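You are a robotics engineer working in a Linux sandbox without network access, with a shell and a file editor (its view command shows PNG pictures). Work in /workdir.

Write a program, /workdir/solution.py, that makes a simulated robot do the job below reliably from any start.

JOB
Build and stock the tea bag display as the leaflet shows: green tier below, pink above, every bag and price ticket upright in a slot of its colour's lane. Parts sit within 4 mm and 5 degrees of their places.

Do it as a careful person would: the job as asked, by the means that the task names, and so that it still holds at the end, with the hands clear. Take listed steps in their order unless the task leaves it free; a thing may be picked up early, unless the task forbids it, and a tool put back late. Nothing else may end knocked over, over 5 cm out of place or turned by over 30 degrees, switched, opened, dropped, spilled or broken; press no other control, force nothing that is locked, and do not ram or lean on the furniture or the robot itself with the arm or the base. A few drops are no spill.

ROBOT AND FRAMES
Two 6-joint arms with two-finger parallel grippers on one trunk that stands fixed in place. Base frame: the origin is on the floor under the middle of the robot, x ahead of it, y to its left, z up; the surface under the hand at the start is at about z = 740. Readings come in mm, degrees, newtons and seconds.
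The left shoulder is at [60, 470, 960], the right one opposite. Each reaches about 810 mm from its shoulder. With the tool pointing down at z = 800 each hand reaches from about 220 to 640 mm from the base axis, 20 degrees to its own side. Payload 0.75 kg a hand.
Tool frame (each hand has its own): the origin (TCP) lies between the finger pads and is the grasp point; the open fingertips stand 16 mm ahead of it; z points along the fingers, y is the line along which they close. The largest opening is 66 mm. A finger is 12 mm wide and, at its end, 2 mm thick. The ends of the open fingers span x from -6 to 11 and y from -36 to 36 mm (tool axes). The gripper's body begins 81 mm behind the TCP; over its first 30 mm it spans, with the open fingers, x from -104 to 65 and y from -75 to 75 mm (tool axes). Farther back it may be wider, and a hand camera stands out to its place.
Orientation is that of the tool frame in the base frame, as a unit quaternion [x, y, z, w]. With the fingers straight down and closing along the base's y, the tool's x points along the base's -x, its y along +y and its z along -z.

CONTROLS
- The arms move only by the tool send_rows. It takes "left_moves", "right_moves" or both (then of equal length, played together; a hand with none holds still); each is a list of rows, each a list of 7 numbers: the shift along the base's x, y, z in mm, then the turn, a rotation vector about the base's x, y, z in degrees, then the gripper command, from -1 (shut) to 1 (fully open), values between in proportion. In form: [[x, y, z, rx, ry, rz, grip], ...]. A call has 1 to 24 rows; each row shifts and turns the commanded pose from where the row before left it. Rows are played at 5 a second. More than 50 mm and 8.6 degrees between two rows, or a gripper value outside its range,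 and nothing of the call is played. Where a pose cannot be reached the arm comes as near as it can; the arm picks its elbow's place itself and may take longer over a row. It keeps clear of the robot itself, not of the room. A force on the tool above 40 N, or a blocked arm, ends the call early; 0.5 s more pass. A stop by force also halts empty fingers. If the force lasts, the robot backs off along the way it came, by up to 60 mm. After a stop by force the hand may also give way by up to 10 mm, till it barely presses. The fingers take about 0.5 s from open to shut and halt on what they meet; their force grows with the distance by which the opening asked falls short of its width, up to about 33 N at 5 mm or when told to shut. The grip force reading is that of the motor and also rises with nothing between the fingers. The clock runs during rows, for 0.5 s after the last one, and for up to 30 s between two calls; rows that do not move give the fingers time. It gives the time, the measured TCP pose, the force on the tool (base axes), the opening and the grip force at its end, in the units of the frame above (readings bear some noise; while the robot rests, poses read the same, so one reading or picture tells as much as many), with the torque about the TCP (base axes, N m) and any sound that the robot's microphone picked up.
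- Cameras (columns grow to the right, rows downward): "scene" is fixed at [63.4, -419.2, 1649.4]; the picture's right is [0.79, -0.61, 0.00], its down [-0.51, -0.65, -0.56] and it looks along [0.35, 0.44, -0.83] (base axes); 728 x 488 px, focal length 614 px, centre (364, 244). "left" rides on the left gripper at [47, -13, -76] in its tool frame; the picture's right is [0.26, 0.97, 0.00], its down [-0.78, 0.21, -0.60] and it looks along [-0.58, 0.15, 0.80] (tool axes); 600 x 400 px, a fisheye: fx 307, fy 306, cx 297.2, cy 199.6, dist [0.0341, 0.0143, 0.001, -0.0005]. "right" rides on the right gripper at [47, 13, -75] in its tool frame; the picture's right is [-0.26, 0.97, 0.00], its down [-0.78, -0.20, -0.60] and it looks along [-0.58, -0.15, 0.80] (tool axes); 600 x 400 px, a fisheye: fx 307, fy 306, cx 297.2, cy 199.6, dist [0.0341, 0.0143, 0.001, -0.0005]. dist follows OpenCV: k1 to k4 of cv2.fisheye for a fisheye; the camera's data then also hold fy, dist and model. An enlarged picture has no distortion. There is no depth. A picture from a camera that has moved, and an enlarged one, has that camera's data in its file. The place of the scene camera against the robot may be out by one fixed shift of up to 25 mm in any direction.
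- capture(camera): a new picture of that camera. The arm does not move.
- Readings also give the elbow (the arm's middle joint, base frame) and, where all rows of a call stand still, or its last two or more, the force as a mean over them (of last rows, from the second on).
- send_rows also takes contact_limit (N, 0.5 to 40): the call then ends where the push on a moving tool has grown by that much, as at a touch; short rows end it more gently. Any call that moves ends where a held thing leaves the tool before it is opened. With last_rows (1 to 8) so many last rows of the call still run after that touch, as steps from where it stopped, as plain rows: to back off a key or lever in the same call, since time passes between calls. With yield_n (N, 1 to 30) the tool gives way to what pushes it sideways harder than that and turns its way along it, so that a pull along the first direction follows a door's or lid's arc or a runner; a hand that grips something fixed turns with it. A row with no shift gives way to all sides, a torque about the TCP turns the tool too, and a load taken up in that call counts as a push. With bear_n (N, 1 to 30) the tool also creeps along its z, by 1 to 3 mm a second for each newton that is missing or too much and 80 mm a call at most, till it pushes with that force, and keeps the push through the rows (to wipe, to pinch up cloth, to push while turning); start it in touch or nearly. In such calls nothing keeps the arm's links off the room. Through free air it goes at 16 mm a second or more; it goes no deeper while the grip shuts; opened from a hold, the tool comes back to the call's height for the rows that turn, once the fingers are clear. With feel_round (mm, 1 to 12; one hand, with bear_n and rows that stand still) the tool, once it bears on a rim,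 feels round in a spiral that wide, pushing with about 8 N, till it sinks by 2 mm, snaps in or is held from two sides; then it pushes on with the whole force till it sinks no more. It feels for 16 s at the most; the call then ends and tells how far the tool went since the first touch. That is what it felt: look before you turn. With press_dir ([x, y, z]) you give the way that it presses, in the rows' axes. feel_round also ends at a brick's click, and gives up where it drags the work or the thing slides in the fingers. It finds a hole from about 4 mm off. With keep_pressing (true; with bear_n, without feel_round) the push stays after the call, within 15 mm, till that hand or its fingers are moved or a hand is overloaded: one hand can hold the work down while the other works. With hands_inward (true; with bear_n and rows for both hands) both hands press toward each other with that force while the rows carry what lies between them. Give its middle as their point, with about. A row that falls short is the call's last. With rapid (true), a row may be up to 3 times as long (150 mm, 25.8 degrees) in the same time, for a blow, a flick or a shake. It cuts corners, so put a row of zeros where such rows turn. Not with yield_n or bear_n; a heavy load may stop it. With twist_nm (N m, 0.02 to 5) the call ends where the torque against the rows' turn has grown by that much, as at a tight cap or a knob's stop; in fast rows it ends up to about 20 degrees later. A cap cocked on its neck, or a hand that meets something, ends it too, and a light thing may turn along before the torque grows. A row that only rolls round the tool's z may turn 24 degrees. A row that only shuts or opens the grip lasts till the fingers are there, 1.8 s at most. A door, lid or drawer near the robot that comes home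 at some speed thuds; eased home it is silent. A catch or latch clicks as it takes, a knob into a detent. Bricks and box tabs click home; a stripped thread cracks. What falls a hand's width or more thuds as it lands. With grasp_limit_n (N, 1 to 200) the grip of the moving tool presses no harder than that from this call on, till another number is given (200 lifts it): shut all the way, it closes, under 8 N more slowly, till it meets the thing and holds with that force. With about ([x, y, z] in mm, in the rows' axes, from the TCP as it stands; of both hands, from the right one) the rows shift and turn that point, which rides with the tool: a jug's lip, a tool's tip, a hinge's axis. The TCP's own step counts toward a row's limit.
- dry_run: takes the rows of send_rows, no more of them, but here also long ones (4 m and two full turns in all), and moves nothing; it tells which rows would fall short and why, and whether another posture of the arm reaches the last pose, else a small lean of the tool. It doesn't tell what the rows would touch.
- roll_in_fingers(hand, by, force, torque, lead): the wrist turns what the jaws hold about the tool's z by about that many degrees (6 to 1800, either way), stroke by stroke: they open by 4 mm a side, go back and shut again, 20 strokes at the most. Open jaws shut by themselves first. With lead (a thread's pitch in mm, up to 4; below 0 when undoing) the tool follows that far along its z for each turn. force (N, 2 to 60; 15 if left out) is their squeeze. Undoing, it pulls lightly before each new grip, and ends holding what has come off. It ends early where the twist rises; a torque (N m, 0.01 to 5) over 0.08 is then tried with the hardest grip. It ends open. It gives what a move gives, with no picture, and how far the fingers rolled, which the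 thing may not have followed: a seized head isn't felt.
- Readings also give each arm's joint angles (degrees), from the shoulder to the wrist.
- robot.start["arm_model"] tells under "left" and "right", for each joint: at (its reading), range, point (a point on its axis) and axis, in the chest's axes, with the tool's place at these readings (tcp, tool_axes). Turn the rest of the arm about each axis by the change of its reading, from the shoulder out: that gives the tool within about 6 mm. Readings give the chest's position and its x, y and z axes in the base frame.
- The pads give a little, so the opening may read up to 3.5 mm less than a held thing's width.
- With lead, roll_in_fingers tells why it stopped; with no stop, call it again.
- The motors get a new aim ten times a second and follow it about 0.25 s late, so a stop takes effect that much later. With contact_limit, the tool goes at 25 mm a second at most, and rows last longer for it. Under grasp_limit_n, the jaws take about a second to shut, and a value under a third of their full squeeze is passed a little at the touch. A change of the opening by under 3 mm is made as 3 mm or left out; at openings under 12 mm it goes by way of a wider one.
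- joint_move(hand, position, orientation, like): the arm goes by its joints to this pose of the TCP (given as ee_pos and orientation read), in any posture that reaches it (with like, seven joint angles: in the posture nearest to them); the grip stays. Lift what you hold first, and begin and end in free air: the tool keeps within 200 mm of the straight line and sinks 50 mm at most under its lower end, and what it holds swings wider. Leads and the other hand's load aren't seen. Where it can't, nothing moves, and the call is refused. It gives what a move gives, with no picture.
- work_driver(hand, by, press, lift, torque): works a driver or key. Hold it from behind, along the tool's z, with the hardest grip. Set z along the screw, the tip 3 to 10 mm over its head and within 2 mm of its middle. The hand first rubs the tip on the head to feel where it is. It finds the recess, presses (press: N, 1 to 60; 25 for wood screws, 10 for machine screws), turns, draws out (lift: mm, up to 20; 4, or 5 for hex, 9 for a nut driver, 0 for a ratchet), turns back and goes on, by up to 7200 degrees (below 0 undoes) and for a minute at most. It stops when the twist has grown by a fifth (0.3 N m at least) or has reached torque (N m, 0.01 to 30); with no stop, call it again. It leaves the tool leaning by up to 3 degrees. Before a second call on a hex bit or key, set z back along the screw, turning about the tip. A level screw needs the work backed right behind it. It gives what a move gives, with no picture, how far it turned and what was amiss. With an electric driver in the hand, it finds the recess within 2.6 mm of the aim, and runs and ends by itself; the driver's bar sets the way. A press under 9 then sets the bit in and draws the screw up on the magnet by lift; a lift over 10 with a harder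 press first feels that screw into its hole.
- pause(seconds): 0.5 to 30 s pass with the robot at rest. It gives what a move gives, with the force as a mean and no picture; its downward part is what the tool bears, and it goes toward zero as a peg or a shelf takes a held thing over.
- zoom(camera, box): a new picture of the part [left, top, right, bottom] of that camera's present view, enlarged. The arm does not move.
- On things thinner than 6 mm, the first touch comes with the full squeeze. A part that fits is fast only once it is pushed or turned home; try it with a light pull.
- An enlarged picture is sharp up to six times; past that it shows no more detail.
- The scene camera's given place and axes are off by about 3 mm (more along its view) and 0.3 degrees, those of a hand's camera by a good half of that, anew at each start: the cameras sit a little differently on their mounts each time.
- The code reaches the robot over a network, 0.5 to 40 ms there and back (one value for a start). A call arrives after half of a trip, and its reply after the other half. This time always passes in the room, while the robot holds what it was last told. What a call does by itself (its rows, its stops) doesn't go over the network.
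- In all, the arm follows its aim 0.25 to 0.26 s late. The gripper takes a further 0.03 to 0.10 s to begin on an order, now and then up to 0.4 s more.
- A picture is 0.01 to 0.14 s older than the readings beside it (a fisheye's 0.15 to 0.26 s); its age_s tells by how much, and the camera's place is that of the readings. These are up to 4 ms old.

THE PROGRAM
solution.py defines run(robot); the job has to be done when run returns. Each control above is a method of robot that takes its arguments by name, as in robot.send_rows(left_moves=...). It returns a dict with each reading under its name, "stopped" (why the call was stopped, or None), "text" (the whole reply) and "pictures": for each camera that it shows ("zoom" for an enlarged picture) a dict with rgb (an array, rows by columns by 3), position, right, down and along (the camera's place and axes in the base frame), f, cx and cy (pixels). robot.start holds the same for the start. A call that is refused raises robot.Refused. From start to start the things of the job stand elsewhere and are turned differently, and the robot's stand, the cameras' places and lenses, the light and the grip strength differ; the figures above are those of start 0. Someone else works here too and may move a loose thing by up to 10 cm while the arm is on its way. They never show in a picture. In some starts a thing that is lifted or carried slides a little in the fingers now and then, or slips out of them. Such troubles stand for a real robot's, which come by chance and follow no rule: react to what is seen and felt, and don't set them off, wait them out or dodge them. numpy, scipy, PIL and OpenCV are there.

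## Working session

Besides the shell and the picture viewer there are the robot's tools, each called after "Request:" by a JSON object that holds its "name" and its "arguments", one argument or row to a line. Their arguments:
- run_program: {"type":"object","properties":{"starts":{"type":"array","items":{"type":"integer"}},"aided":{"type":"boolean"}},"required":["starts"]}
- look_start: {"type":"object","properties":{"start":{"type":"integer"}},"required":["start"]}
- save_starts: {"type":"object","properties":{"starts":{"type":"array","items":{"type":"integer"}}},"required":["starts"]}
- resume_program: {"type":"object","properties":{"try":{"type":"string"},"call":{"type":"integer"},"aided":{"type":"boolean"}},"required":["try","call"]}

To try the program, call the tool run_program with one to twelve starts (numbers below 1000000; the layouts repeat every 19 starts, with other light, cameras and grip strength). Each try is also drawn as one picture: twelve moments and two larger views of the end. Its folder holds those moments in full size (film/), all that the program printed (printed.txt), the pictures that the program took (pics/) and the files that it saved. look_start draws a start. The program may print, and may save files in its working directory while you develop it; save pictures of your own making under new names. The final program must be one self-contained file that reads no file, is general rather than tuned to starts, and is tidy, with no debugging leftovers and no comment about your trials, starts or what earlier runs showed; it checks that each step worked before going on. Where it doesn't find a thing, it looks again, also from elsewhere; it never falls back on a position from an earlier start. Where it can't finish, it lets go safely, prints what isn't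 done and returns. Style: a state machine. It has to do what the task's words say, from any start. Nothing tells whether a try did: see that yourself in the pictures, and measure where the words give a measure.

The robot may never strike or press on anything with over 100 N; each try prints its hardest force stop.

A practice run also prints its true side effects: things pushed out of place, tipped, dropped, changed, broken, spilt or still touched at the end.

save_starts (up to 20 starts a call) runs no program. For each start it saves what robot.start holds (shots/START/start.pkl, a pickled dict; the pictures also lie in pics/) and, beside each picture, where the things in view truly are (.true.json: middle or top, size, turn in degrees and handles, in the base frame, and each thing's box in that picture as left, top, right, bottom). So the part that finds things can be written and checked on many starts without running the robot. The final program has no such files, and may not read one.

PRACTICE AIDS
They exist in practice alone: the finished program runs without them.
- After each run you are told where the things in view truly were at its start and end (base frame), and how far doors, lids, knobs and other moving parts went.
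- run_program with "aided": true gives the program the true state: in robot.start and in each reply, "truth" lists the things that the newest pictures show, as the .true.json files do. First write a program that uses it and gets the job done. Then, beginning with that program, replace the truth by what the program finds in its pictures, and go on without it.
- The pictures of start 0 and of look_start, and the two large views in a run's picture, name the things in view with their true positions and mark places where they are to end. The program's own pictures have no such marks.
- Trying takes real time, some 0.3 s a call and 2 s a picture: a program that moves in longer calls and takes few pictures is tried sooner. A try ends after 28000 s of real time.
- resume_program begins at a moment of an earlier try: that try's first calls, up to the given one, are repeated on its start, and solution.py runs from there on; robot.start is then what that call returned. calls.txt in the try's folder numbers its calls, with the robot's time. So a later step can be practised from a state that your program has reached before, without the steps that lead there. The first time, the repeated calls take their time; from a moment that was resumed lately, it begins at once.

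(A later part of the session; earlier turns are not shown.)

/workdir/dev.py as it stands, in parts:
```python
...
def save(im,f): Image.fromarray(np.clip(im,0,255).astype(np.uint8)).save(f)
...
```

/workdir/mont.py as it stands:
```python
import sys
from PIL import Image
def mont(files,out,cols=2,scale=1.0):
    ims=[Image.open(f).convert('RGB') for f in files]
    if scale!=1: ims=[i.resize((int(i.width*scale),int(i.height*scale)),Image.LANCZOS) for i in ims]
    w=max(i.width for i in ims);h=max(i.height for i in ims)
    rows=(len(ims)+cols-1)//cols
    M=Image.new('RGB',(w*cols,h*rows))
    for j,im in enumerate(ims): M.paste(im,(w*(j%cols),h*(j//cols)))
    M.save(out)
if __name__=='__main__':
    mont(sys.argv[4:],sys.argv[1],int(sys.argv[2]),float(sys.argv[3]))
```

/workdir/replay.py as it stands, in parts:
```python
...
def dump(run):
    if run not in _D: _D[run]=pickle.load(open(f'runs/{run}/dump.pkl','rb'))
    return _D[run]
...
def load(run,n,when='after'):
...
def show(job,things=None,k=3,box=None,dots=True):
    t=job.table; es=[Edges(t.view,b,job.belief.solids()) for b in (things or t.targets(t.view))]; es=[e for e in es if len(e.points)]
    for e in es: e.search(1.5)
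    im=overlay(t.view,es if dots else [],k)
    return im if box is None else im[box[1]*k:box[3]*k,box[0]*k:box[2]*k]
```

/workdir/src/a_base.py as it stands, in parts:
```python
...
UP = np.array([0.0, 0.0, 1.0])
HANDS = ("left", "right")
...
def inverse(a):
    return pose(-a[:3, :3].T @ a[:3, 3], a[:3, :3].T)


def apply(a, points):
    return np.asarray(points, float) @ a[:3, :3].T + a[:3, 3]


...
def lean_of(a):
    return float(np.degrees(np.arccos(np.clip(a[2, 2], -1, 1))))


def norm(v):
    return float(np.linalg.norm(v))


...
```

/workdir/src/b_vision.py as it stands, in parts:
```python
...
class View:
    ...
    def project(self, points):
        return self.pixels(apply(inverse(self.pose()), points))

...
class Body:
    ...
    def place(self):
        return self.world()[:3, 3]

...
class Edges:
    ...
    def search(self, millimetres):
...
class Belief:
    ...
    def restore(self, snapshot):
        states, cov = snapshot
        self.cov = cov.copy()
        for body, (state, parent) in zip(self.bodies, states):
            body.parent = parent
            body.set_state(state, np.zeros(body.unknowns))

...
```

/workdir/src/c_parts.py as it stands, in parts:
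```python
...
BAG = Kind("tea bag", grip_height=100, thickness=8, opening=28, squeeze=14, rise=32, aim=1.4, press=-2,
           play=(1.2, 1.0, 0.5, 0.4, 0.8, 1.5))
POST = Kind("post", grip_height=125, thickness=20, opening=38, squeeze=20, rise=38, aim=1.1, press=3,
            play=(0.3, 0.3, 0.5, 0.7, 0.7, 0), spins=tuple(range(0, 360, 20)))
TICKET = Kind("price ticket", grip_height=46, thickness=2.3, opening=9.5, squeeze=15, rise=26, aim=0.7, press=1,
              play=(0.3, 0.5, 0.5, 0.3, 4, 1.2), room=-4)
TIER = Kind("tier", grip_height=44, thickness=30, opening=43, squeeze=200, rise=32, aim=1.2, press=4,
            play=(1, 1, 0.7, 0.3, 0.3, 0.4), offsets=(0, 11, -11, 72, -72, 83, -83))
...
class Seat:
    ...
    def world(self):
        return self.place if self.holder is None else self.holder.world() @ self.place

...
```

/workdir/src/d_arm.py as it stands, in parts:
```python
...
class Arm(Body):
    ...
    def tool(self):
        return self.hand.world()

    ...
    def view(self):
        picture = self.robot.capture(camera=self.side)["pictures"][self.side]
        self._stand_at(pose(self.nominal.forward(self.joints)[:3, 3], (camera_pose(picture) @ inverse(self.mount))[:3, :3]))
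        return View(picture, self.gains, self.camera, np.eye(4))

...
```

```bash
cd /workdir; cat dev.py | head -60; cat > /tmp/a.py <<'E'
from replay import *
ims=[]
for run,n in (('018_start4',93),('018_start10',92),('018_start11',93),('018_start11',98)):
    job,arm,part=load(run,n)
    c=job.table.view.project(part.place()+UP*30).astype(int)
    x0=np.clip(c[0]-110,0,380); y0=np.clip(c[1]-80,0,240)
    ims.append(show(job,None,3,(x0,y0,x0+220,y0+160)))
Image.fromarray(np.vstack([np.hstack(ims[:2]),np.hstack(ims[2:])])).save('/tmp/m.png')
E
./py /tmp/a.py; sed -n 509,524p runs/018_start4/log.txt | cut -c1-200
```

```text
import json,pickle,glob,sys,numpy as np,cv2
from PIL import Image
def loadpic(f):
    f=f[:-4] if f.endswith('.png') else f
    p=json.load(open(f+'.json')); p={k:(np.array(v) if isinstance(v,list) else v) for k,v in p.items()}
    p['rgb']=np.array(Image.open(f+'.png').convert('RGB')); return p
def save(im,f): Image.fromarray(np.clip(im,0,255).astype(np.uint8)).save(f)
def grid(ims,cols):
    h=max(i.shape[0] for i in ims); w=max(i.shape[1] for i in ims)
    M=np.zeros((h*((len(ims)+cols-1)//cols),w*cols,3),np.uint8)
    for j,i in enumerate(ims): M[h*(j//cols):h*(j//cols)+i.shape[0],w*(j%cols):w*(j%cols)+i.shape[1]]=i
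    return M
import os
def src(*names):
    return '\n'.join(open(f).read() for f in sorted(glob.glob('/workdir/src/*.py')) if not names or os.path.basename(f)[0] in names)
def overlay(view,edges,k=1,crop=None):
    im=np.clip(view.image*min(200/view.light,1.6),0,255).astype(np.uint8)
    if k!=1: im=cv2.resize(im,None,fx=k,fy=k,interpolation=cv2.INTER_CUBIC)
    for e in edges:
        if e.view is not view: continue
        m=e.misses()
        for p,w,d in zip(e.predicted(),e.weight,m):
            c=(0,255,0) if w and abs(d)<1.5 else (255,255,0) if w else (0,255,255)
            cv2.circle(im,tuple(np.rint(((p+.5)*k-.5)*16).astype(int)),12,c,-1,cv2.LINE_AA,4)
    return im
TASK left blue price ticket from [350.5 337.7 746. ] to [321.8 -94.5 907.1] Grip(tilt=28, camera_above=True, offset=0) cost 6.8 t=944.1
   move c489 r by [ -84.3 -405.8   89.7] off [-2.1  0.6  2.1 -0.5 -0.1  0. ] f [ 3.2 -0.7  1.7] o 28.5 
   move c491 l by [  85.8 -159.5 -303.2] off [-6.8  0.2 -7.  -0.   1.6 -0.2] f [2.  0.3 2.2] o 9.1 
   look 93 c492 0.1s hand [ 1.5  1.   1.2  0.1 -0.2  0.1] all [ 97 118] part [10 20] seat [-0.1  0.5 -0.  -0.   0.3 -0.2] BAD blue price ticket[10 20]
  grasp c492
   move c493 l by [ 4.7 -0.9  5.7] off [-0.4  0.5 -1.7  0.3  0.4  0.1] f [-0.6  0.2 -5.7] o 9.1 
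   move c494 l by [  0.5  -0.4 -24.2] off [ 6.1  2.2  7.7 -1.1 -0.7  1.5] f [-3.1  2.5 27.4] o 8.7 
   move c495 l by [-5.9 -2.  -7.5] off [ 6.1  1.3  7.3 -1.  -0.7  1.4] f [-4.2  3.1 30.7] o 9.1 
   move c496 l by [-6.1 -1.3 -7.3] off [ 6.   0.7  7.3 -0.8 -0.8  1.2] f [ 0.2  5.3 32.5] o 9.1 
   move c497 l by [-6.  -0.7 -7.3] off [ 5.6 -0.3  7.1 -0.9 -1.1  0.7] f [-3.5  4.1 31.8] o 9.1 
   move c498 l by [-5.6  0.3 -7.1] off [ 5.5 -1.   7.4 -0.8 -1.2  0.5] f [-1.6  6.  30.8] o 9.5 
   move c499 l by [-5.5  1.  -7.4] off [ 5.7 -1.3  7.2 -0.6 -1.2  0.6] f [-1.8  4.  32.5] o 9.5 
   opening 0.8 17.5
  lift c500
   move c501 l by [ 0.  0. 26.] off [-4.2 -3.3 -1.6  0.7  0.1 -1.5] f [-0.8  1.2 -5.6] o 0.0 
   look 94 c502 0.1s hand [ 0.2  0.5  0.4  0.1  0.  -0.2] all [ 93 131] part [ 0 18] inhand [ 0.   1.2 -7.2  0.5 -0.   0. ] sd [0.3 0.6 0.5] BAD blue price ticket[ 0 18]
```

View /tmp/m.png

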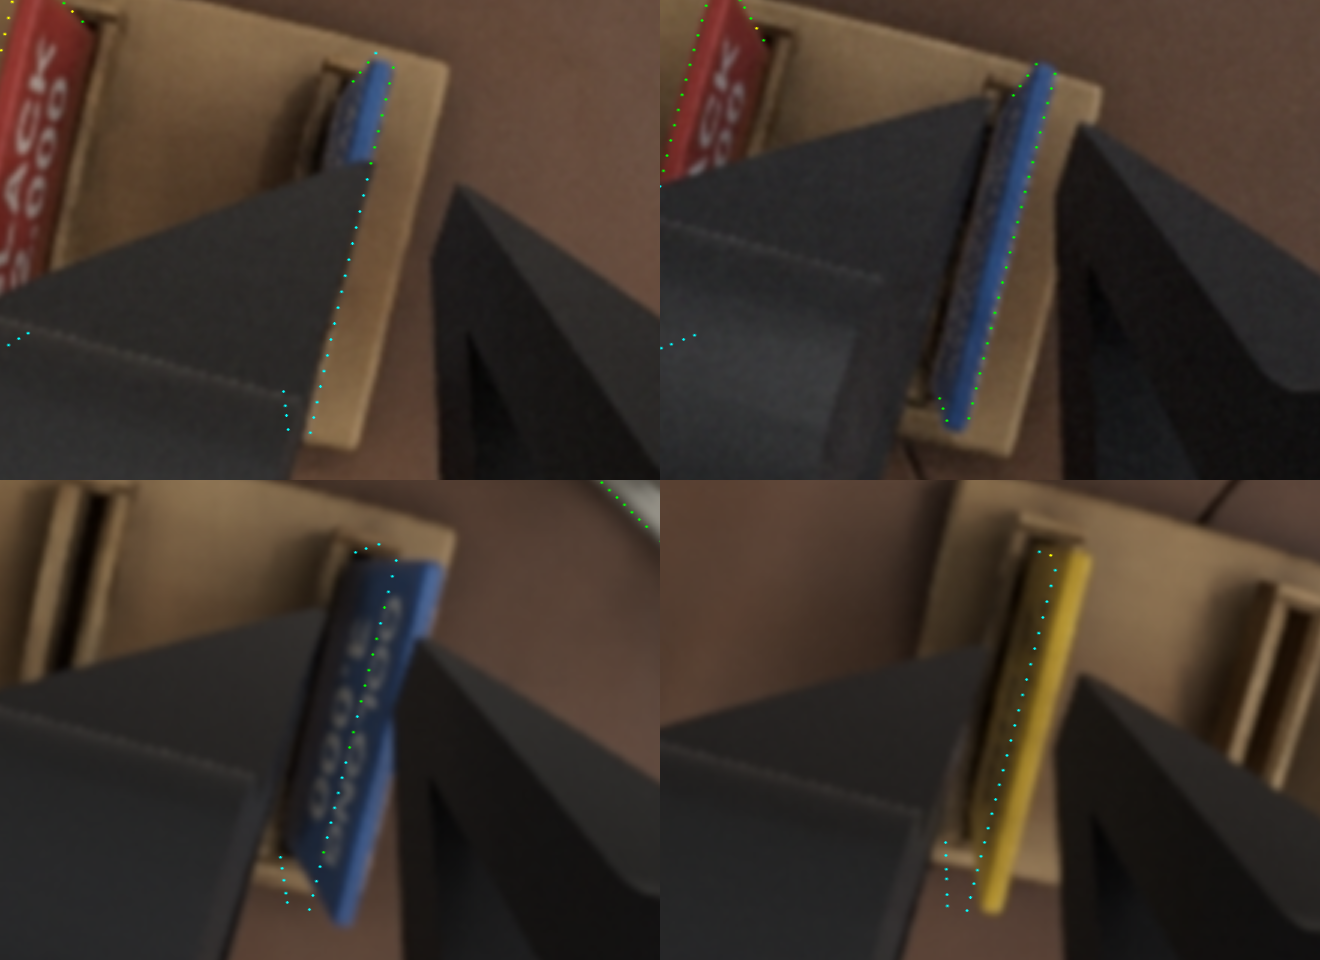

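```bash
cd /workdir; sed -n 481,494p runs/018_start10/log.txt | cut -c1-170; echo; sed -n 490,503p runs/018_start11/log.txt | cut -c1-170; echo; grep -n "ticket" runs/018_start14/log.txt | grep -v look | cut -c1-200; grep -A6 "TASK.*yellow price" runs/018_start14/log.txt | head -12 | cut -c1-200; for s in 4 6 7 8 10 11 14 15; do grep -h "located ticket\|located post" runs/018_start$s/log.txt | cut -c1-50 | tr '\n' ' '; echo; done
```

```text
TASK left blue price ticket from [527.7 393.7 746. ] to [ 363.9 -118.7  906.9] Grip(tilt=34, camera_above=True, offset=0) cost 7.2 t=924.6
   move c462 r by [-125.9 -382.6   86.9] off [-1.3  1.1  1.1 -0.4 -0.1 -0.2] f [ 5.  -0.5  3.7] o 27.6 
   move c464 l by [ 261.4 -104.7 -307.2] off [ 2.   0.3  0.1 -0.1 -0.1  0.3] f [-8.3 -0.5  2.4] o 9.8 
   look 92 c465 0.1s hand [ 0.9  0.3  0.2  0.2 -0.   0. ] all [86 96] part [31 31] seat [ 0.7  0.4 -0.  -0.   0.1 -0.9] 
  grasp c465
   move c466 l by [ -2.2  -0.6 -26.2] off [ 5.9 -0.7 12.3 -0.5 -1.4  0.6] f [-3.5  0.1 10.8] o 9.8 
   move c467 l by [ -5.8   0.7 -12.3] off [ 5.6 -1.  12.1 -0.8 -1.4  0.5] f [-0.4  0.8 15.1] o 9.8 
   move c468 l by [ -5.6   1.  -12.1] off [ 4.7 -0.6 12.1 -0.8 -1.3  0.4] f [ 0.3  1.1 17.6] o 9.8 
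   move c469 l by [ -4.7   0.6 -12.1] off [ 4.5 -0.9 12.  -0.8 -1.3  0.4] f [-1.   1.5 20.6] o 9.8 
   move c470 l by [ -4.5   0.9 -12. ] off [ 4.2 -1.  12.  -0.7 -1.   0.3] f [ 3.   2.5 20.5] o 9.8 
   move c471 l by [ -4.2   1.  -12. ] off [ 3.8 -1.1 11.6 -0.7 -0.8  0.1] f [ 0.6  2.8 21.8] o 9.8 
   opening 0.0 17.4
  lift c472
   move c473 l by [ 0. -0. 26.] off [-1.9 -1.3 -2.7  0.5 -0.  -1. ] f [ 6.   1.  -2.4] o 0.0 

TASK left blue price ticket from [438.7 407.1 746. ] to [298.8 -73.8 907.4] Grip(tilt=22, camera_above=True, offset=0) cost 6.9 t=916.6
   move c464 l by [ 138.3  315.9 -161.2] off [-0.4 -0.3 -2.6 -0.1  0.3  0. ] f [-0.1 -0.9  1.8] o 10.2 
   look 93 c465 0.1s hand [ 0.4  0.3 -0.1 -0.  -0.   0. ] all [156 199] part [12 26] seat [-1.1  0.1 -0.  -0.  -0.   0. ] BAD blue price ticket[12 26] yellow price ticket
  grasp c465
   move c466 l by [ -1.6  -0.7 -23.5] off [ 8.1  2.4 10.2 -0.5 -1.4  0.9] f [-3.2  3.5 18.8] o 9.9 
   move c467 l by [ -8.   -2.4 -10.2] off [ 9.9  2.2  9.7 -0.2 -2.   1. ] f [ 0.2  2.3 18.9] o 9.7 
   move c468 l by [-9.9 -2.2 -9.7] off [ 8.3  0.9 10.  -0.5 -1.4  0.9] f [ 0.2  3.6 23.4] o 9.7 
   move c469 l by [ -8.3  -0.8 -10. ] off [ 6.1 -0.7  8.9 -0.6 -1.2  0.2] f [-2.3  3.8 25.8] o 10.1 
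   move c470 l by [-6.1  0.7 -8.9] off [ 7.1 -0.9  8.8 -0.4 -1.4  0.5] f [-1.4  3.3 25.9] o 9.9 
   move c471 l by [-7.1  0.9 -8.8] off [ 8.8 -0.3  9.  -0.  -2.   0.3] f [ 2.2  2.3 24.7] o 9.3 
   opening 0.0 18.8
  lift c472
   move c473 l by [-0.  0. 26.] off [-0.  -3.2  0.9  0.5 -0.2 -1.5] f [-0.1  0.6 -5.1] o 0.0 
   look 94 c474 0.1s hand [-0.  -0.1 -0.1 -0.   0.  -0. ] all [145 194] part [ 3 10] inhand [-0.   3.9 -8.1  0.7  0.  -0. ] sd [0.3 0.5 0.5] BAD yellow price ticket[ 0 38

8:   located ticket stand [625.5 419.3   4. ] ['None [0 0]', 'blue [15 15]', 'red [13 14]', 'yellow [15 15]']
518:TASK left red price ticket from [628.9 415.9 746. ] to [351.1 102.3 907.6] Grip(tilt=15, camera_above=True, offset=0) cost 5.8 t=963.9
542:   judge red price ticket [ 0.  -0.   0.   0.   1.2 -0. ] [31 34] err 0.5 1.2 
543:TASK left blue price ticket from [585.2 413.9 746. ] to [350.4 -63.9 907.7] Grip(tilt=22, camera_above=True, offset=0) cost 5.7 t=1006.0
565:   judge blue price ticket [0.  0.  0.  0.  0.4 1. ] [30 30] err 0.1 1.1 
566:TASK left yellow price ticket from [672.4 418.1 746. ] to [350.7  19.4 907.8] Grip(tilt=0, camera_above=True, offset=0) cost inf t=1045.5
567:!Trouble('the yellow price ticket or its place is out of reach')
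571:TASK left yellow price ticket from [672.4 418.  746. ] to [350.6  19.4 907.8] Grip(tilt=0, camera_above=True, offset=0) cost inf t=1048.2
572:!Trouble('the yellow price ticket or its place is out of reach')
576:TASK left yellow price ticket from [672.4 418.  746. ] to [350.5  19.4 907.7] Grip(tilt=0, camera_above=True, offset=0) cost inf t=1050.9
577:!Trouble('the yellow price ticket or its place is out of reach')
TASK left yellow price ticket from [672.4 418.1 746. ] to [350.7  19.4 907.8] Grip(tilt=0, camera_above=True, offset=0) cost inf t=1045.5
!Trouble('the yellow price ticket or its place is out of reach')
  recover c535
   move c536 l by [-0. -0. 26.] off [ 0.6 -0.2 -1.3  0.2  0.2  0.1] f [-4.6  8.3 -3. ] o 10.1 
   look 105 c537 0.2s hand [-0.1 -0.1 -0.2 -0.1 -0.2  0. ] all [265 308] part [0 0] seat [-0.3 -0.  -0.  -0.  -0.1  0.1] BAD caddy[ 6 13] caddy[10 18] red price ticket[ 1 15]
TASK left yellow price ticket from [672.4 418.  746. ] to [350.6  19.4 907.8] Grip(tilt=0, camera_above=True, offset=0) cost inf t=1048.2
!Trouble('the yellow price ticket or its place is out of reach')
  recover c537
   move c538 l by [ 0.  0. 26.] off [-0.2  0.2  1.4  0.1  0.1 -0.1] f [-8.2 13.1 -4.9] o 10.1 
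   look 106 c539 0.4s hand [-0.1  0.1  0.1 -0.1 -0.1  0. ] all [246 300] part [0 0] seat [-0.3 -0.  -0.  -0.  -0.1  0.1] BAD red price ticket[ 0 24]
TASK left yellow price ticket from [672.4 418.  746. ] to [350.5  19.4 907.7] Grip(tilt=0, camera_above=True, offset=0) cost inf t=1050.9
!Trouble('the yellow price ticket or its place is out of reach')
   located ticket stand [399.  323.4   1.1] ['None    located post stand [ 380.9 -418.6   66.7] ['Non 
   located ticket stand [332.1 330.5  19. ] ['None    located post stand [ 547.6 -411.6    6. ] ['Non 
   located ticket stand [447.9 495.6  25.9] ['None    located post stand [ 497.2 -305.8    2.9] ['Non 
   located ticket stand [346.6 397.7  28.3] ['None    located post stand [ 509.6 -412.4    2.7] ['Non 
   located ticket stand [562.  370.8 -32.1] ['None    located post stand [ 556.9 -444.3   65.7] ['Non 
   located ticket stand [481.  427.1  23.4] ['None    located post stand [ 513.6 -342.4   -5.3] ['Non 
   located ticket stand [625.5 419.3   4. ] ['None    located post stand [ 630.2 -347.7   58.1] ['Non 
   located ticket stand [574.7 268.4   1.2] ['None    located post stand [ 569.6 -505.1   15.7] ['Non 
```

```bash
cd /workdir; cat mock.py; python3 - <<'E'
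import json,glob
for n in range(19):
    fs=glob.glob(f'shots/{n}/pics/*scene*.true.json')
    d=json.load(open(fs[0]))
    th=d if isinstance(d,list) else d.get('things',d)
    if n==0: print(json.dumps(th)[:1500])
E
```

```text
"""planner-only test: perfect robot, perfect sight"""
from dev import *
import time,traceback
exec(src())
class Bot:
    Refused=Exception
    def __init__(s,st):
        s.start=st; s.p={h:pose(st[h+'_ee_pos'],Rotation.from_quat(st[h+'_orientation']).as_matrix()) for h in HANDS}; s.o={h:66 for h in HANDS}; s.calls=0; s.rows=0
    def rep(s):
        s.calls+=1; r={'stopped':None}
        for h in HANDS: r[h+'_ee_pos']=s.p[h][:3,3]; r[h+'_orientation']=Rotation.from_matrix(s.p[h][:3,:3]).as_quat(); r[h+'_opening']=s.o[h]; r[h+'_ft_force']=np.zeros(3)
        return r
    def joint_move(s,hand,position,orientation,like): s.p[hand]=pose(position,Rotation.from_quat(orientation).as_matrix()); return s.rep()
    def send_rows(s,**k):
        for h in HANDS:
            rows=k.get(h+'_moves',[]); assert len(rows)<=24; s.rows+=len(rows)
            for r in rows:
                assert norm(r[:3])<=50 and norm(r[3:6])<=8.6; s.p[h]=moved(s.p[h],np.array(r[:6])); s.o[h]=max((r[6]+1)*33,0) if r[6]>-1 else s.job.task.part.kind.thickness
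        return s.rep()
Arm._lag=lambda s,q,sd:np.zeros(6)
def look(s,arm):
    s.looks+=1; s.tallies=collections.defaultdict(lambda:np.array([99,99])); return s.tallies
Table.look=look; Table.looks=0; Table.refit=lambda *a,**k:True; Table.recheck=lambda *a,**k:True
def setup(n,seed=0):
    st=pickle.load(open(f'shots/{n}/start.pkl','rb')); T=json.load(open(f'shots/{n}/pics/000_scene.true.json'))['things']; rng=np.random.default_rng(n+seed)
    bot=Bot(st); job=bot.job=Job(bot); t=job.table
    fp=lambda x:flat_pose(*x['centre'][:2],740,x['yaw']+90)
    t.green.pose,t.pink.pose=fp(T[0]),fp(T[1])
    for cad,bags in zip(t.stores,(T[2:8],T[8:14])):
        c=np.mean([b['centre'] for b in bags],0); cad.pose=flat_pose(c[0],c[1],740,bags[0]['yaw']+90)
        for seat,b in zip(cad.seats,sorted(bags,key=lambda b:b['centre'][0])): seat.part.colour=b['name'].split('-')[0]
    a,b=np.array(T[14]['centre']),np.array(T[15]['centre']); u=unit(b-a); c=(a+b)/2+np.cross(u,UP)*24
    t.stores[2].pose=flat_pose(c[0],c[1],740,np.degrees(np.arctan2(u[1],u[0])))
    t.stores[3].pose=flat_pose(rng.uniform(400,600)+T[0]['centre'][0]-535,t.stores[0].place()[1]+135,740,rng.uniform(-35,35))
    for seat,c in zip(t.stores[3].seats,('blue','red','yellow')): seat.part.colour=c
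    for x in t.holders+t.parts: x.found=True
    Table.locate=lambda s,h:True
    return bot,job
if __name__=='__main__':
  for n in map(int,sys.argv[1:]):
    bot,job=setup(n); t0=time.time(); log=[]; state=job.survey
    try:
        while state:
            if state==job.approach:
                k=job.task; log.append(f"{k.arm.side[0].upper()}{(k.part.colour or 'p')[0]}{'' if k.seat.suits(k.part) else '*'}:{k.grip.tilt}{'' if k.grip.camera_above else 'v'}{'o%d'%k.grip.offset if k.grip.offset else ''}({k.cost:.0f})")
            last=state; state=state()
    except Trouble as e: log.append(f'!!! {last.__name__} {e}')
    except Exception: traceback.print_exc()
    print(n,len(log),f'{time.time()-t0:.0f}s calls {bot.calls} rows {bot.rows}',job.front.place[:2,3].round(),' '.join(log),flush=True)
[{"name": "green rack tier", "centre": [539.0, 53.0, 761.0], "size": [321.0, 131.0, 43.0], "yaw": -88.0, "tilt": 0, "foot_top_z": [740.0, 783.0], "box": [389, 150, 497, 291]}, {"name": "pink rack tier", "centre": [365.0, 39.0, 761.0], "size": [321.0, 131.0, 43.0], "yaw": -91.0, "tilt": 0, "foot_top_z": [740.0, 783.0], "box": [258, 184, 423, 343]}, {"name": "yellow-tagged tea bag", "centre": [355.0, 312.0, 799.0], "size": [72.0, 16.0, 107.0], "yaw": -90.0, "tilt": 0, "foot_top_z": [746.0, 853.0], "box": [229, 127, 258, 185]}, {"name": "red-tagged tea bag", "centre": [401.0, 312.0, 799.0], "size": [72.0, 16.0, 107.0], "yaw": -90.0, "tilt": 0, "foot_top_z": [746.0, 853.0], "box": [251, 116, 278, 173]}, {"name": "blue-tagged tea bag", "centre": [447.0, 312.0, 799.0], "size": [72.0, 16.0, 107.0], "yaw": -90.0, "tilt": 0, "foot_top_z": [746.0, 853.0], "box": [275, 120, 298, 162]}, {"name": "blue-tagged tea bag", "centre": [493.0, 312.0, 799.0], "size": [72.0, 16.0, 107.0], "yaw": -90.0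, "tilt": 0, "foot_top_z": [746.0, 853.0], "box": [295, 98, 318, 151]}, {"name": "yellow-tagged tea bag", "centre": [539.0, 312.0, 799.0], "size": [72.0, 16.0, 107.0], "yaw": -90.0, "tilt": 0, "foot_top_z": [746.0, 853.0], "box": [312, 85, 336, 140]}, {"name": "red-tagged tea bag", "centre": [585.0, 312.0, 799.0], "size": [72.0, 16.0, 107.0], "yaw": -90.0, "tilt": 0, "foot_top_z": [746.0, 853.0], "box": [332, 75, 355, 124]}, {"name": "red-tagged tea bag", "centre": [310.0, -192.0, 799.0], "size": [72.
```

```bash
cd /workdir; cat > t_tally.py <<'E'
import re,glob,sys,collections,numpy as np
S=collections.defaultdict(list); O=collections.defaultdict(list)
for f in sum((sorted(glob.glob(f'runs/{p}*/log.txt')) for p in sys.argv[1:]),[]):
    st=kind=None
    for l in open(f):
        if l.startswith('TASK'): st='approach'; kind=re.search(r'(bag|post|ticket|tier) from',l)[1]
        elif re.match(r'  \w',l): st=l.split()[0]
        elif l.startswith('   look') and ' part ' in l and st in('approach','lift','align','verify'):
            g,t=map(int,re.search(r'part \[\s*(\d+)\s+(\d+)',l).groups()); S[kind,st].append((g/max(t,1),g,t,f.split('/')[1][2:].replace('_start','s')+'L'+l.split()[1]))
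        elif l.startswith('   move') and st in('lift','carry','align','insert'): O[kind].append(float(re.search(r' o (\S+)',l)[1]))
for k in sorted(S):
    v=sorted(S[k]); print(k,len(v),'median %.2f'%v[len(v)//2][0],'good min/med',min(x[1] for x in v),np.median([x[1] for x in v]),' '.join(f'{x[1]}/{x[2]}@{x[3]}' for x in v[:7]))
for k,v in O.items(): v=np.array(v); v=v[v>.9]; print(k,np.percentile(v,[0,1,5,50,95,100]))
E
python3 t_tally.py 017 018
```

```text
('bag', 'align') 148 median 0.81 good min/med 6 23.0 8/35@8s10L78 6/22@7s2L38 7/23@8s4L33 13/42@8s4L83 14/38@8s14L79 15/33@8s15L24 12/26@8s8L89
('bag', 'approach') 138 median 0.95 good min/med 16 36.0 20/37@8s11L85 33/48@7s0L19 24/34@8s7L93 25/35@8s11L31 33/46@7s5L85 30/41@7s1L71 29/38@8s6L65
('bag', 'lift') 138 median 0.80 good min/med 10 24.5 12/43@8s10L77 17/37@7s1L72 10/20@8s10L23 22/41@8s14L78 18/32@8s4L36 22/39@8s15L23 19/33@8s10L85
('bag', 'verify') 137 median 0.80 good min/med 17 32.0 19/50@7s5L51 17/36@8s7L25 25/50@8s14L46 19/37@8s11L72 19/36@8s7L84 19/34@8s7L33 20/35@8s6L72
('post', 'align') 53 median 0.78 good min/med 2 13.0 2/15@8s6L45 4/12@7s1L45 7/15@8s11L53 9/16@8s4L57 7/12@7s0L54 6/10@7s0L58 14/23@8s14L57
('post', 'approach') 52 median 1.00 good min/med 14 28.5 25/30@8s6L55 25/28@8s14L51 17/19@7s2L64 30/33@8s8L65 27/29@8s10L58 27/29@8s8L53 28/30@8s14L63
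('post', 'lift') 52 median 0.79 good min/med 1 14.0 1/18@8s6L44 4/9@8s14L52 6/12@7s0L53 8/16@7s1L44 10/18@8s6L52 13/22@8s14L64 15/25@8s4L60
('post', 'verify') 52 median 0.94 good min/med 12 26.0 12/19@7s5L76 15/23@7s2L67 21/32@8s6L58 14/21@7s0L60 21/31@8s14L50 22/30@8s8L68 17/23@7s1L58
('ticket', 'align') 32 median 0.47 good min/med 0 11.0 0/6@8s11L100 0/8@8s11L95 0/12@8s11L96 0/13@8s10L94 0/14@8s10L95 0/18@8s11L101 0/19@8s4L95
('ticket', 'approach') 27 median 0.94 good min/med 0 29.0 0/30@7s0L97 0/32@8s11L98 12/26@8s11L93 10/20@8s4L93 26/34@8s8L107 26/33@8s4L102 28/35@8s11L89
('ticket', 'lift') 27 median 0.66 good min/med 0 15.0 0/14@8s10L93 0/18@8s4L94 3/10@8s11L94 11/29@8s4L103 15/34@8s8L108 13/26@8s4L99 8/15@8s11L99
('ticket', 'verify') 26 median 0.91 good min/med 0 28.0 0/29@8s11L97 0/30@8s11L102 0/31@8s10L96 0/31@8s4L97 19/28@7s0L100 24/35@8s8L110 18/24@7s0L96
('tier', 'align') 44 median 0.74 good min/med 58 174.0 69/247@8s8L26 58/198@8s4L14 76/236@7s2L26 87/201@8s15L14 150/316@8s4L20 131/264@8s4L16 174/322@7s5L30
('tier', 'approach') 44 median 0.80 good min/med 27 219.0 27/337@8s4L10 54/303@8s4L18 102/301@8s6L10 210/302@8s14L69 224/317@8s15L10 176/237@7s0L61 202/271@7s2L68
('tier', 'lift') 43 median 0.68 good min/med 60 171.0 119/326@8s4L11 60/149@7s5L23 84/198@8s15L13 127/252@8s4L19 90/168@7s1L13 176/317@7s5L78 112/198@8s6L13
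('tier', 'verify') 41 median 0.77 good min/med 122 208.0 123/244@8s7L15 127/237@8s11L15 179/291@8s4L21 204/323@8s4L17 208/308@8s15L17 210/299@8s14L22 219/310@8s11L64
tier [29.6 29.6 29.6 29.8 42.9 43. ]
bag [7.3 7.3 7.3 7.5 7.7 7.8]
post [17.  17.3 17.8 18.5 18.8 18.9]
ticket [2.  2.  2.  2.1 2.3 2.3]
```

```bash
cd /workdir; R=runs; python3 mont.py /tmp/m.png 3 0.8 $R/018_start4/L010.jpg $R/018_start4/L018.jpg $R/018_start6/L010.jpg $R/018_start10/L077.jpg $R/018_start6/L044.jpg $R/018_start8/L026.jpg; grep -h "look 10 \|look 11 \|look 18 \|look 19 " runs/018_start4/log.txt | cut -c1-220
```

```text
   look 10 c41 0.1s hand [ 1.6 -1.3 -2.1 -0.1  0.1 -0. ] all [ 53 396] part [ 27 337] seat [381.3 -49.2 740.    0.    0.   -0.9] BAD green tier[ 2 21] pink tier[ 27 337]
   look 11 c46 0.1s hand [-0. -0. -0. -0. -0.  0.] all [123 396] part [119 326] inhand [-0.   0.5  2.3  0.2 -0.   0. ] sd [0.3 0.6 0.5] BAD green tier[ 4 43] pink tier[119 326] caddy[ 0 27]
   look 18 c85 0.2s hand [-0.   0.  -0.   0.2 -0.2 -0. ] all [ 54 322] part [ 54 303] seat [-1.3  2.3  0.   0.   0.   0.1] BAD pink tier[ 54 303] caddy[ 0 19]
   look 19 c89 0.1s hand [-0.1  0.   0.   0.2 -0.1  0. ] all [127 261] part [127 252] inhand [-0.  -0.8 -0.9 -0.2  0.1 -0. ] sd [0.2 0.6 0.4] BAD pink tier[127 252]
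```

View /tmp/m.png

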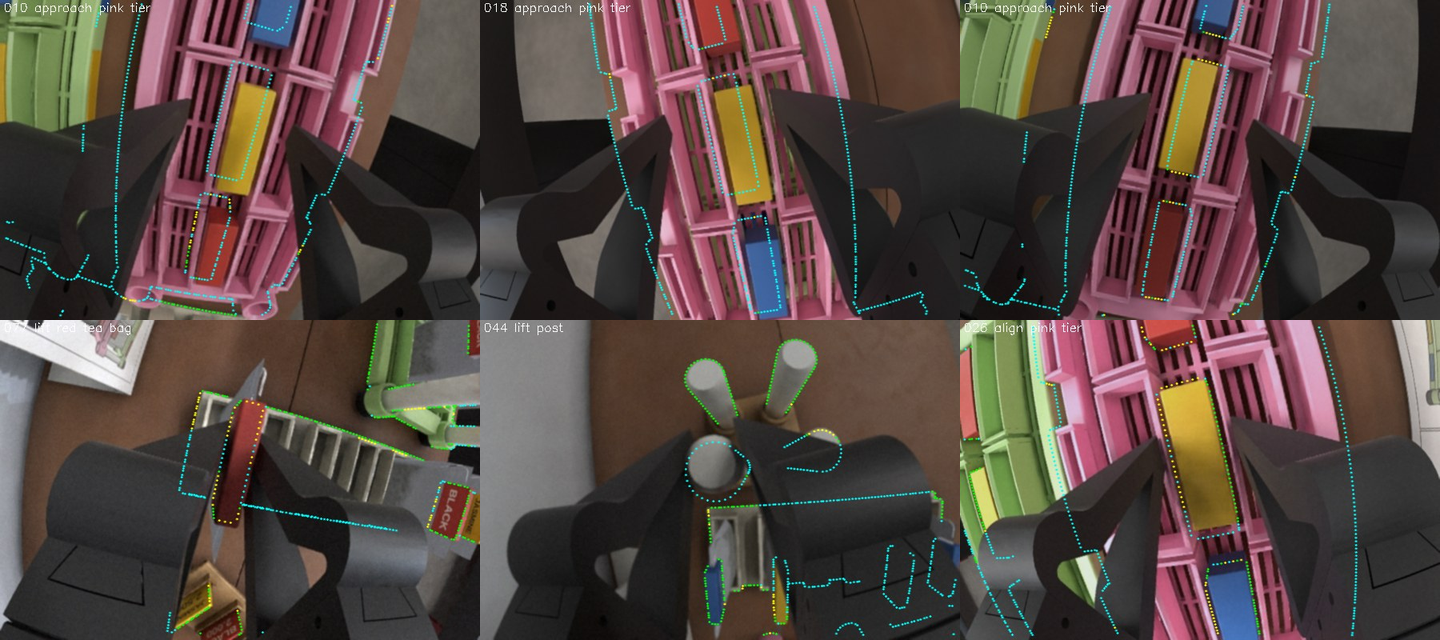

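```bash
cd /workdir; cat > t_slide.py <<'E'
"""held part: truth vs belief at lift and align looks"""
from replay import *
for run in sum((sorted(os.path.basename(p) for p in glob.glob(f'runs/{a}*')) for a in sys.argv[1:]),[]):
    D=dump(run); T=dict(D.get('truth',[])); out=[]; last=None
    if not T: continue
    job,_,_=load(run,0); B=job.belief
    for n,L in enumerate(D['looks']):
        if L['state'] not in('lift','align') or L['call'] not in T: continue
        for a,q in zip(job.arms,L['joints']): a.joints=q
        st,cov=L['after']; B.restore(([(s,None if p is None else B.bodies[p]) for s,p in st],B.cov)); part=B.bodies[L['part']]; arm=job.arms[HANDS.index(L['side'])]
        c=apply(part.world(),part.hull.middle); key={BAG:'bag',POST:'post',TICKET:'ticket',TIER:'tier'}[part.kind]
        ts=[t for t in T[L['call']] if key in t['name']]
        if not ts: continue
        t=min(ts,key=lambda t:norm(t['centre']-c))
        if norm(t['centre']-c)>25: continue
        e=(t['centre']-c)@part.world()[:3,:3]; loc=apply(inverse(arm.tool()),t['centre'])
        if L['state']=='lift': last=(L['part'],loc,t['tilt'])
        d=norm(loc-last[1]) if last and last[0]==L['part'] else 0
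        out.append((max(norm(e),d),f"L{n} {key} {L['state']} e{e.round(1)} d{d:.1f} tilt {t['tilt']}/{lean_of(part.world()):.0f}"))
    out.sort(reverse=True); print(run,len(out),'median %.1f'%np.median([o[0] for o in out]),' | '.join(o[1] for o in out[:3]))
E
./py t_slide.py 017 018
```

```text
017_start0 38 median 5.2 L46 post align e[-4.  -2.4  0. ] d10.7 tilt 1/1 | L25 bag align e[-6.   2.8 -1.2] d2.4 tilt 0/0 | L24 bag lift e[-6.6  1.2  0.5] d0.0 tilt 0/0
017_start1 37 median 2.5 L56 post lift e[-4.2 -3.1  0.2] d0.0 tilt 1/1 | L53 post align e[-1.1  1.  -0.2] d4.9 tilt 1/1 | L52 post lift e[-3.8 -3.   0.4] d0.0 tilt 0/1
017_start10 1 median 3.9 L11 tier lift e[ 3.4 -1.9 -0.4] d0.0 tilt 1/1
017_start2 36 median 7.8 L62 post align e[-4.7 -3.   0.6] d13.3 tilt 2/1 | L58 post align e[ 7.8  1.1 -1.4] d12.8 tilt 0/0 | L38 bag align e[-4.6 -4.9 -7.6] d7.5 tilt 1/0
017_start3 0 median nan 
017_start5 38 median 3.5 L67 post align e[-2.8  0.9  0.6] d7.0 tilt 0/1 | L75 post align e[-1.1 -3.  -0.5] d5.8 tilt 1/0 | L74 post lift e[ 4.7 -1.6  0.1] d0.0 tilt 1/1
018_start10 36 median 2.9 L48 post align e[-0.6  1.   1.6] d5.0 tilt 1/0 | L60 post align e[-0.9 -2.   0.1] d5.0 tilt 1/0 | L27 bag lift e[4.5 1.6 0.1] d0.0 tilt 1/0
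018_start11 35 median 2.4 L49 post align e[-1.2 -1.5  1.5] d4.1 tilt 0/0 | L53 post align e[-1.1  1.4 -0.7] d4.1 tilt 1/0 | L24 bag align e[ 0.1  3.  -1.9] d3.1 tilt 0/0
018_start14 39 median 4.0 L53 post align e[-3.2 -3.9  0.1] d7.7 tilt 1/0 | L49 post align e[-2.3 -3.3 -2.1] d7.1 tilt 2/1 | L57 post align e[-2.8  1.4 -2.5] d6.1 tilt 1/0
018_start15 23 median 3.9 L13 tier lift e[-0.3  4.5 -4.1] d0.0 tilt 1/1 | L27 bag lift e[2.3 4.7 1.3] d0.0 tilt 1/0 | L14 tier align e[ 0.   2.8 -4.4] d1.8 tilt 0/1
018_start4 37 median 2.8 L33 bag align e[-0.9 -0.  -7.2] d7.7 tilt 1/1 | L13 tier lift e[-4.4  6.2 -0. ] d0.0 tilt 1/1 | L14 tier align e[-4.4  4.9 -2.7] d3.0 tilt 1/0
018_start6 35 median 5.1 L53 post align e[-5.2  0.2  1. ] d11.3 tilt 0/0 | L45 post align e[-5.  -1.2  0.7] d10.3 tilt 1/0 | L16 tier align e[-7.  -2.   3.9] d0.0 tilt 1/0
018_start7 41 median 5.3 L53 post align e[ 6.5 -0.6  0.2] d10.9 tilt 1/0 | L61 post align e[ 2.9 -4.9  1.6] d8.7 tilt 1/0 | L41 bag align e[-5.9  2.6 -1.8] d3.1 tilt 0/1
018_start8 35 median 6.7 L76 bag lift e[ 4.2 -9.5  0.4] d0.0 tilt 1/0 | L63 post align e[ 3.2 -4.7  0.4] d10.1 tilt 1/0 | L96 bag lift e[ 4.3 -8.4 -0.7] d0.0 tilt 1/0
numpy/_core/fromnumeric.py:3860: RuntimeWarning: Mean of empty slice.
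  return _methods._mean(a, axis=axis, dtype=dtype,
numpy/_core/_methods.py:144: RuntimeWarning: invalid value encountered in scalar divide
  ret = ret.dtype.type(ret / rcount)
```

```bash
cd /workdir; cat > t_slide.py <<'E'
"""held part: truth vs belief at lift and align looks (common offset removed by the static things near by)"""
from replay import *
KEY={BAG:'bag',POST:'post',TICKET:'ticket',TIER:'tier'}
for run in sum((sorted(os.path.basename(p) for p in glob.glob(f'runs/{a}*')) for a in sys.argv[1:]),[]):
    D=dump(run); T=dict(D.get('truth',[])); out=[]
    if not T: continue
    job,_,_=load(run,0); B=job.belief
    for n,L in enumerate(D['looks']):
        if L['state'] not in('lift','align') or L['call'] not in T: continue
        for a,q in zip(job.arms,L['joints']): a.joints=q
        st,cov=L['after']; B.restore(([(s,None if p is None else B.bodies[p]) for s,p in st],B.cov)); part=B.bodies[L['part']]
        def err(p):
            c=apply(p.world(),p.hull.middle); ts=[t for t in T[L['call']] if KEY[p.kind] in t['name']]
            t=min(ts,key=lambda t:norm(t['centre']-c)) if ts else None
            return (t['centre']-c,t) if t and norm(t['centre']-c)<22 else (None,None)
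        e,t=err(part)
        if e is None: continue
        near=sorted((p for p in job.table.parts+job.table.holders[:2] if p is not part and err(p)[0] is not None),key=lambda p:norm(p.place()-part.place()))[:3]
        if not near: continue
        e=e-np.median([err(p)[0] for p in near],0); out.append((norm(e),f"L{n} {KEY[part.kind]} {L['state']} {e.round(1)} tilt {t['tilt']}/{lean_of(part.world()):.0f}"))
    if out: out.sort(reverse=True); print(run,len(out),'med %.1f'%np.median([o[0] for o in out]),' | '.join(o[1] for o in out[:4] if o[0]>3.2))
E
./py t_slide.py 017 018; R=runs; python3 mont.py /tmp/m.png 2 0.9 $R/018_start4/L032.jpg $R/018_start4/L033.jpg $R/017_start2/L037.jpg $R/017_start2/L038.jpg
```

```text
017_start0 38 med 1.3 
017_start1 37 med 1.2 
017_start10 1 med 2.2 
017_start2 36 med 1.7 L38 bag align [ 0.6 -0.6 -7.6] tilt 1/0 | L42 bag align [ 0.1  0.1 -4.7] tilt 1/1
017_start5 38 med 1.5 L42 bag align [-1.5 -0.8 -3.5] tilt 0/0
018_start10 36 med 1.5 
018_start11 35 med 1.4 
018_start14 39 med 1.2 
018_start15 23 med 1.9 L14 tier align [ 3.6  2.2 -4.5] tilt 0/1 | L13 tier lift [ 3.1  2.7 -4.2] tilt 1/1
018_start4 37 med 1.6 L14 tier align [-7.6 13.4 -2.7] tilt 1/0 | L16 tier align [-1.3 11.5  0.8] tilt 0/0 | L24 bag align [-6.8  8.7 -1. ] tilt 0/0 | L20 tier align [-5.5  7.3 -0.5] tilt 0/0
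018_start6 35 med 1.2 L16 tier align [-2.4 -1.5  3.8] tilt 1/0 | L11 tier lift [-2.5 -0.7  3.5] tilt 1/2
018_start7 41 med 1.4 
018_start8 35 med 2.0 L26 tier align [ 2.3 -0.1 -6.4] tilt 2/0 | L89 bag align [ 0.1  0.4 -5. ] tilt 1/0 | L23 tier lift [-3.6 -0.5  0.3] tilt 1/1 | L81 bag align [ 0.3  0.7 -3.2] tilt 1/1
```

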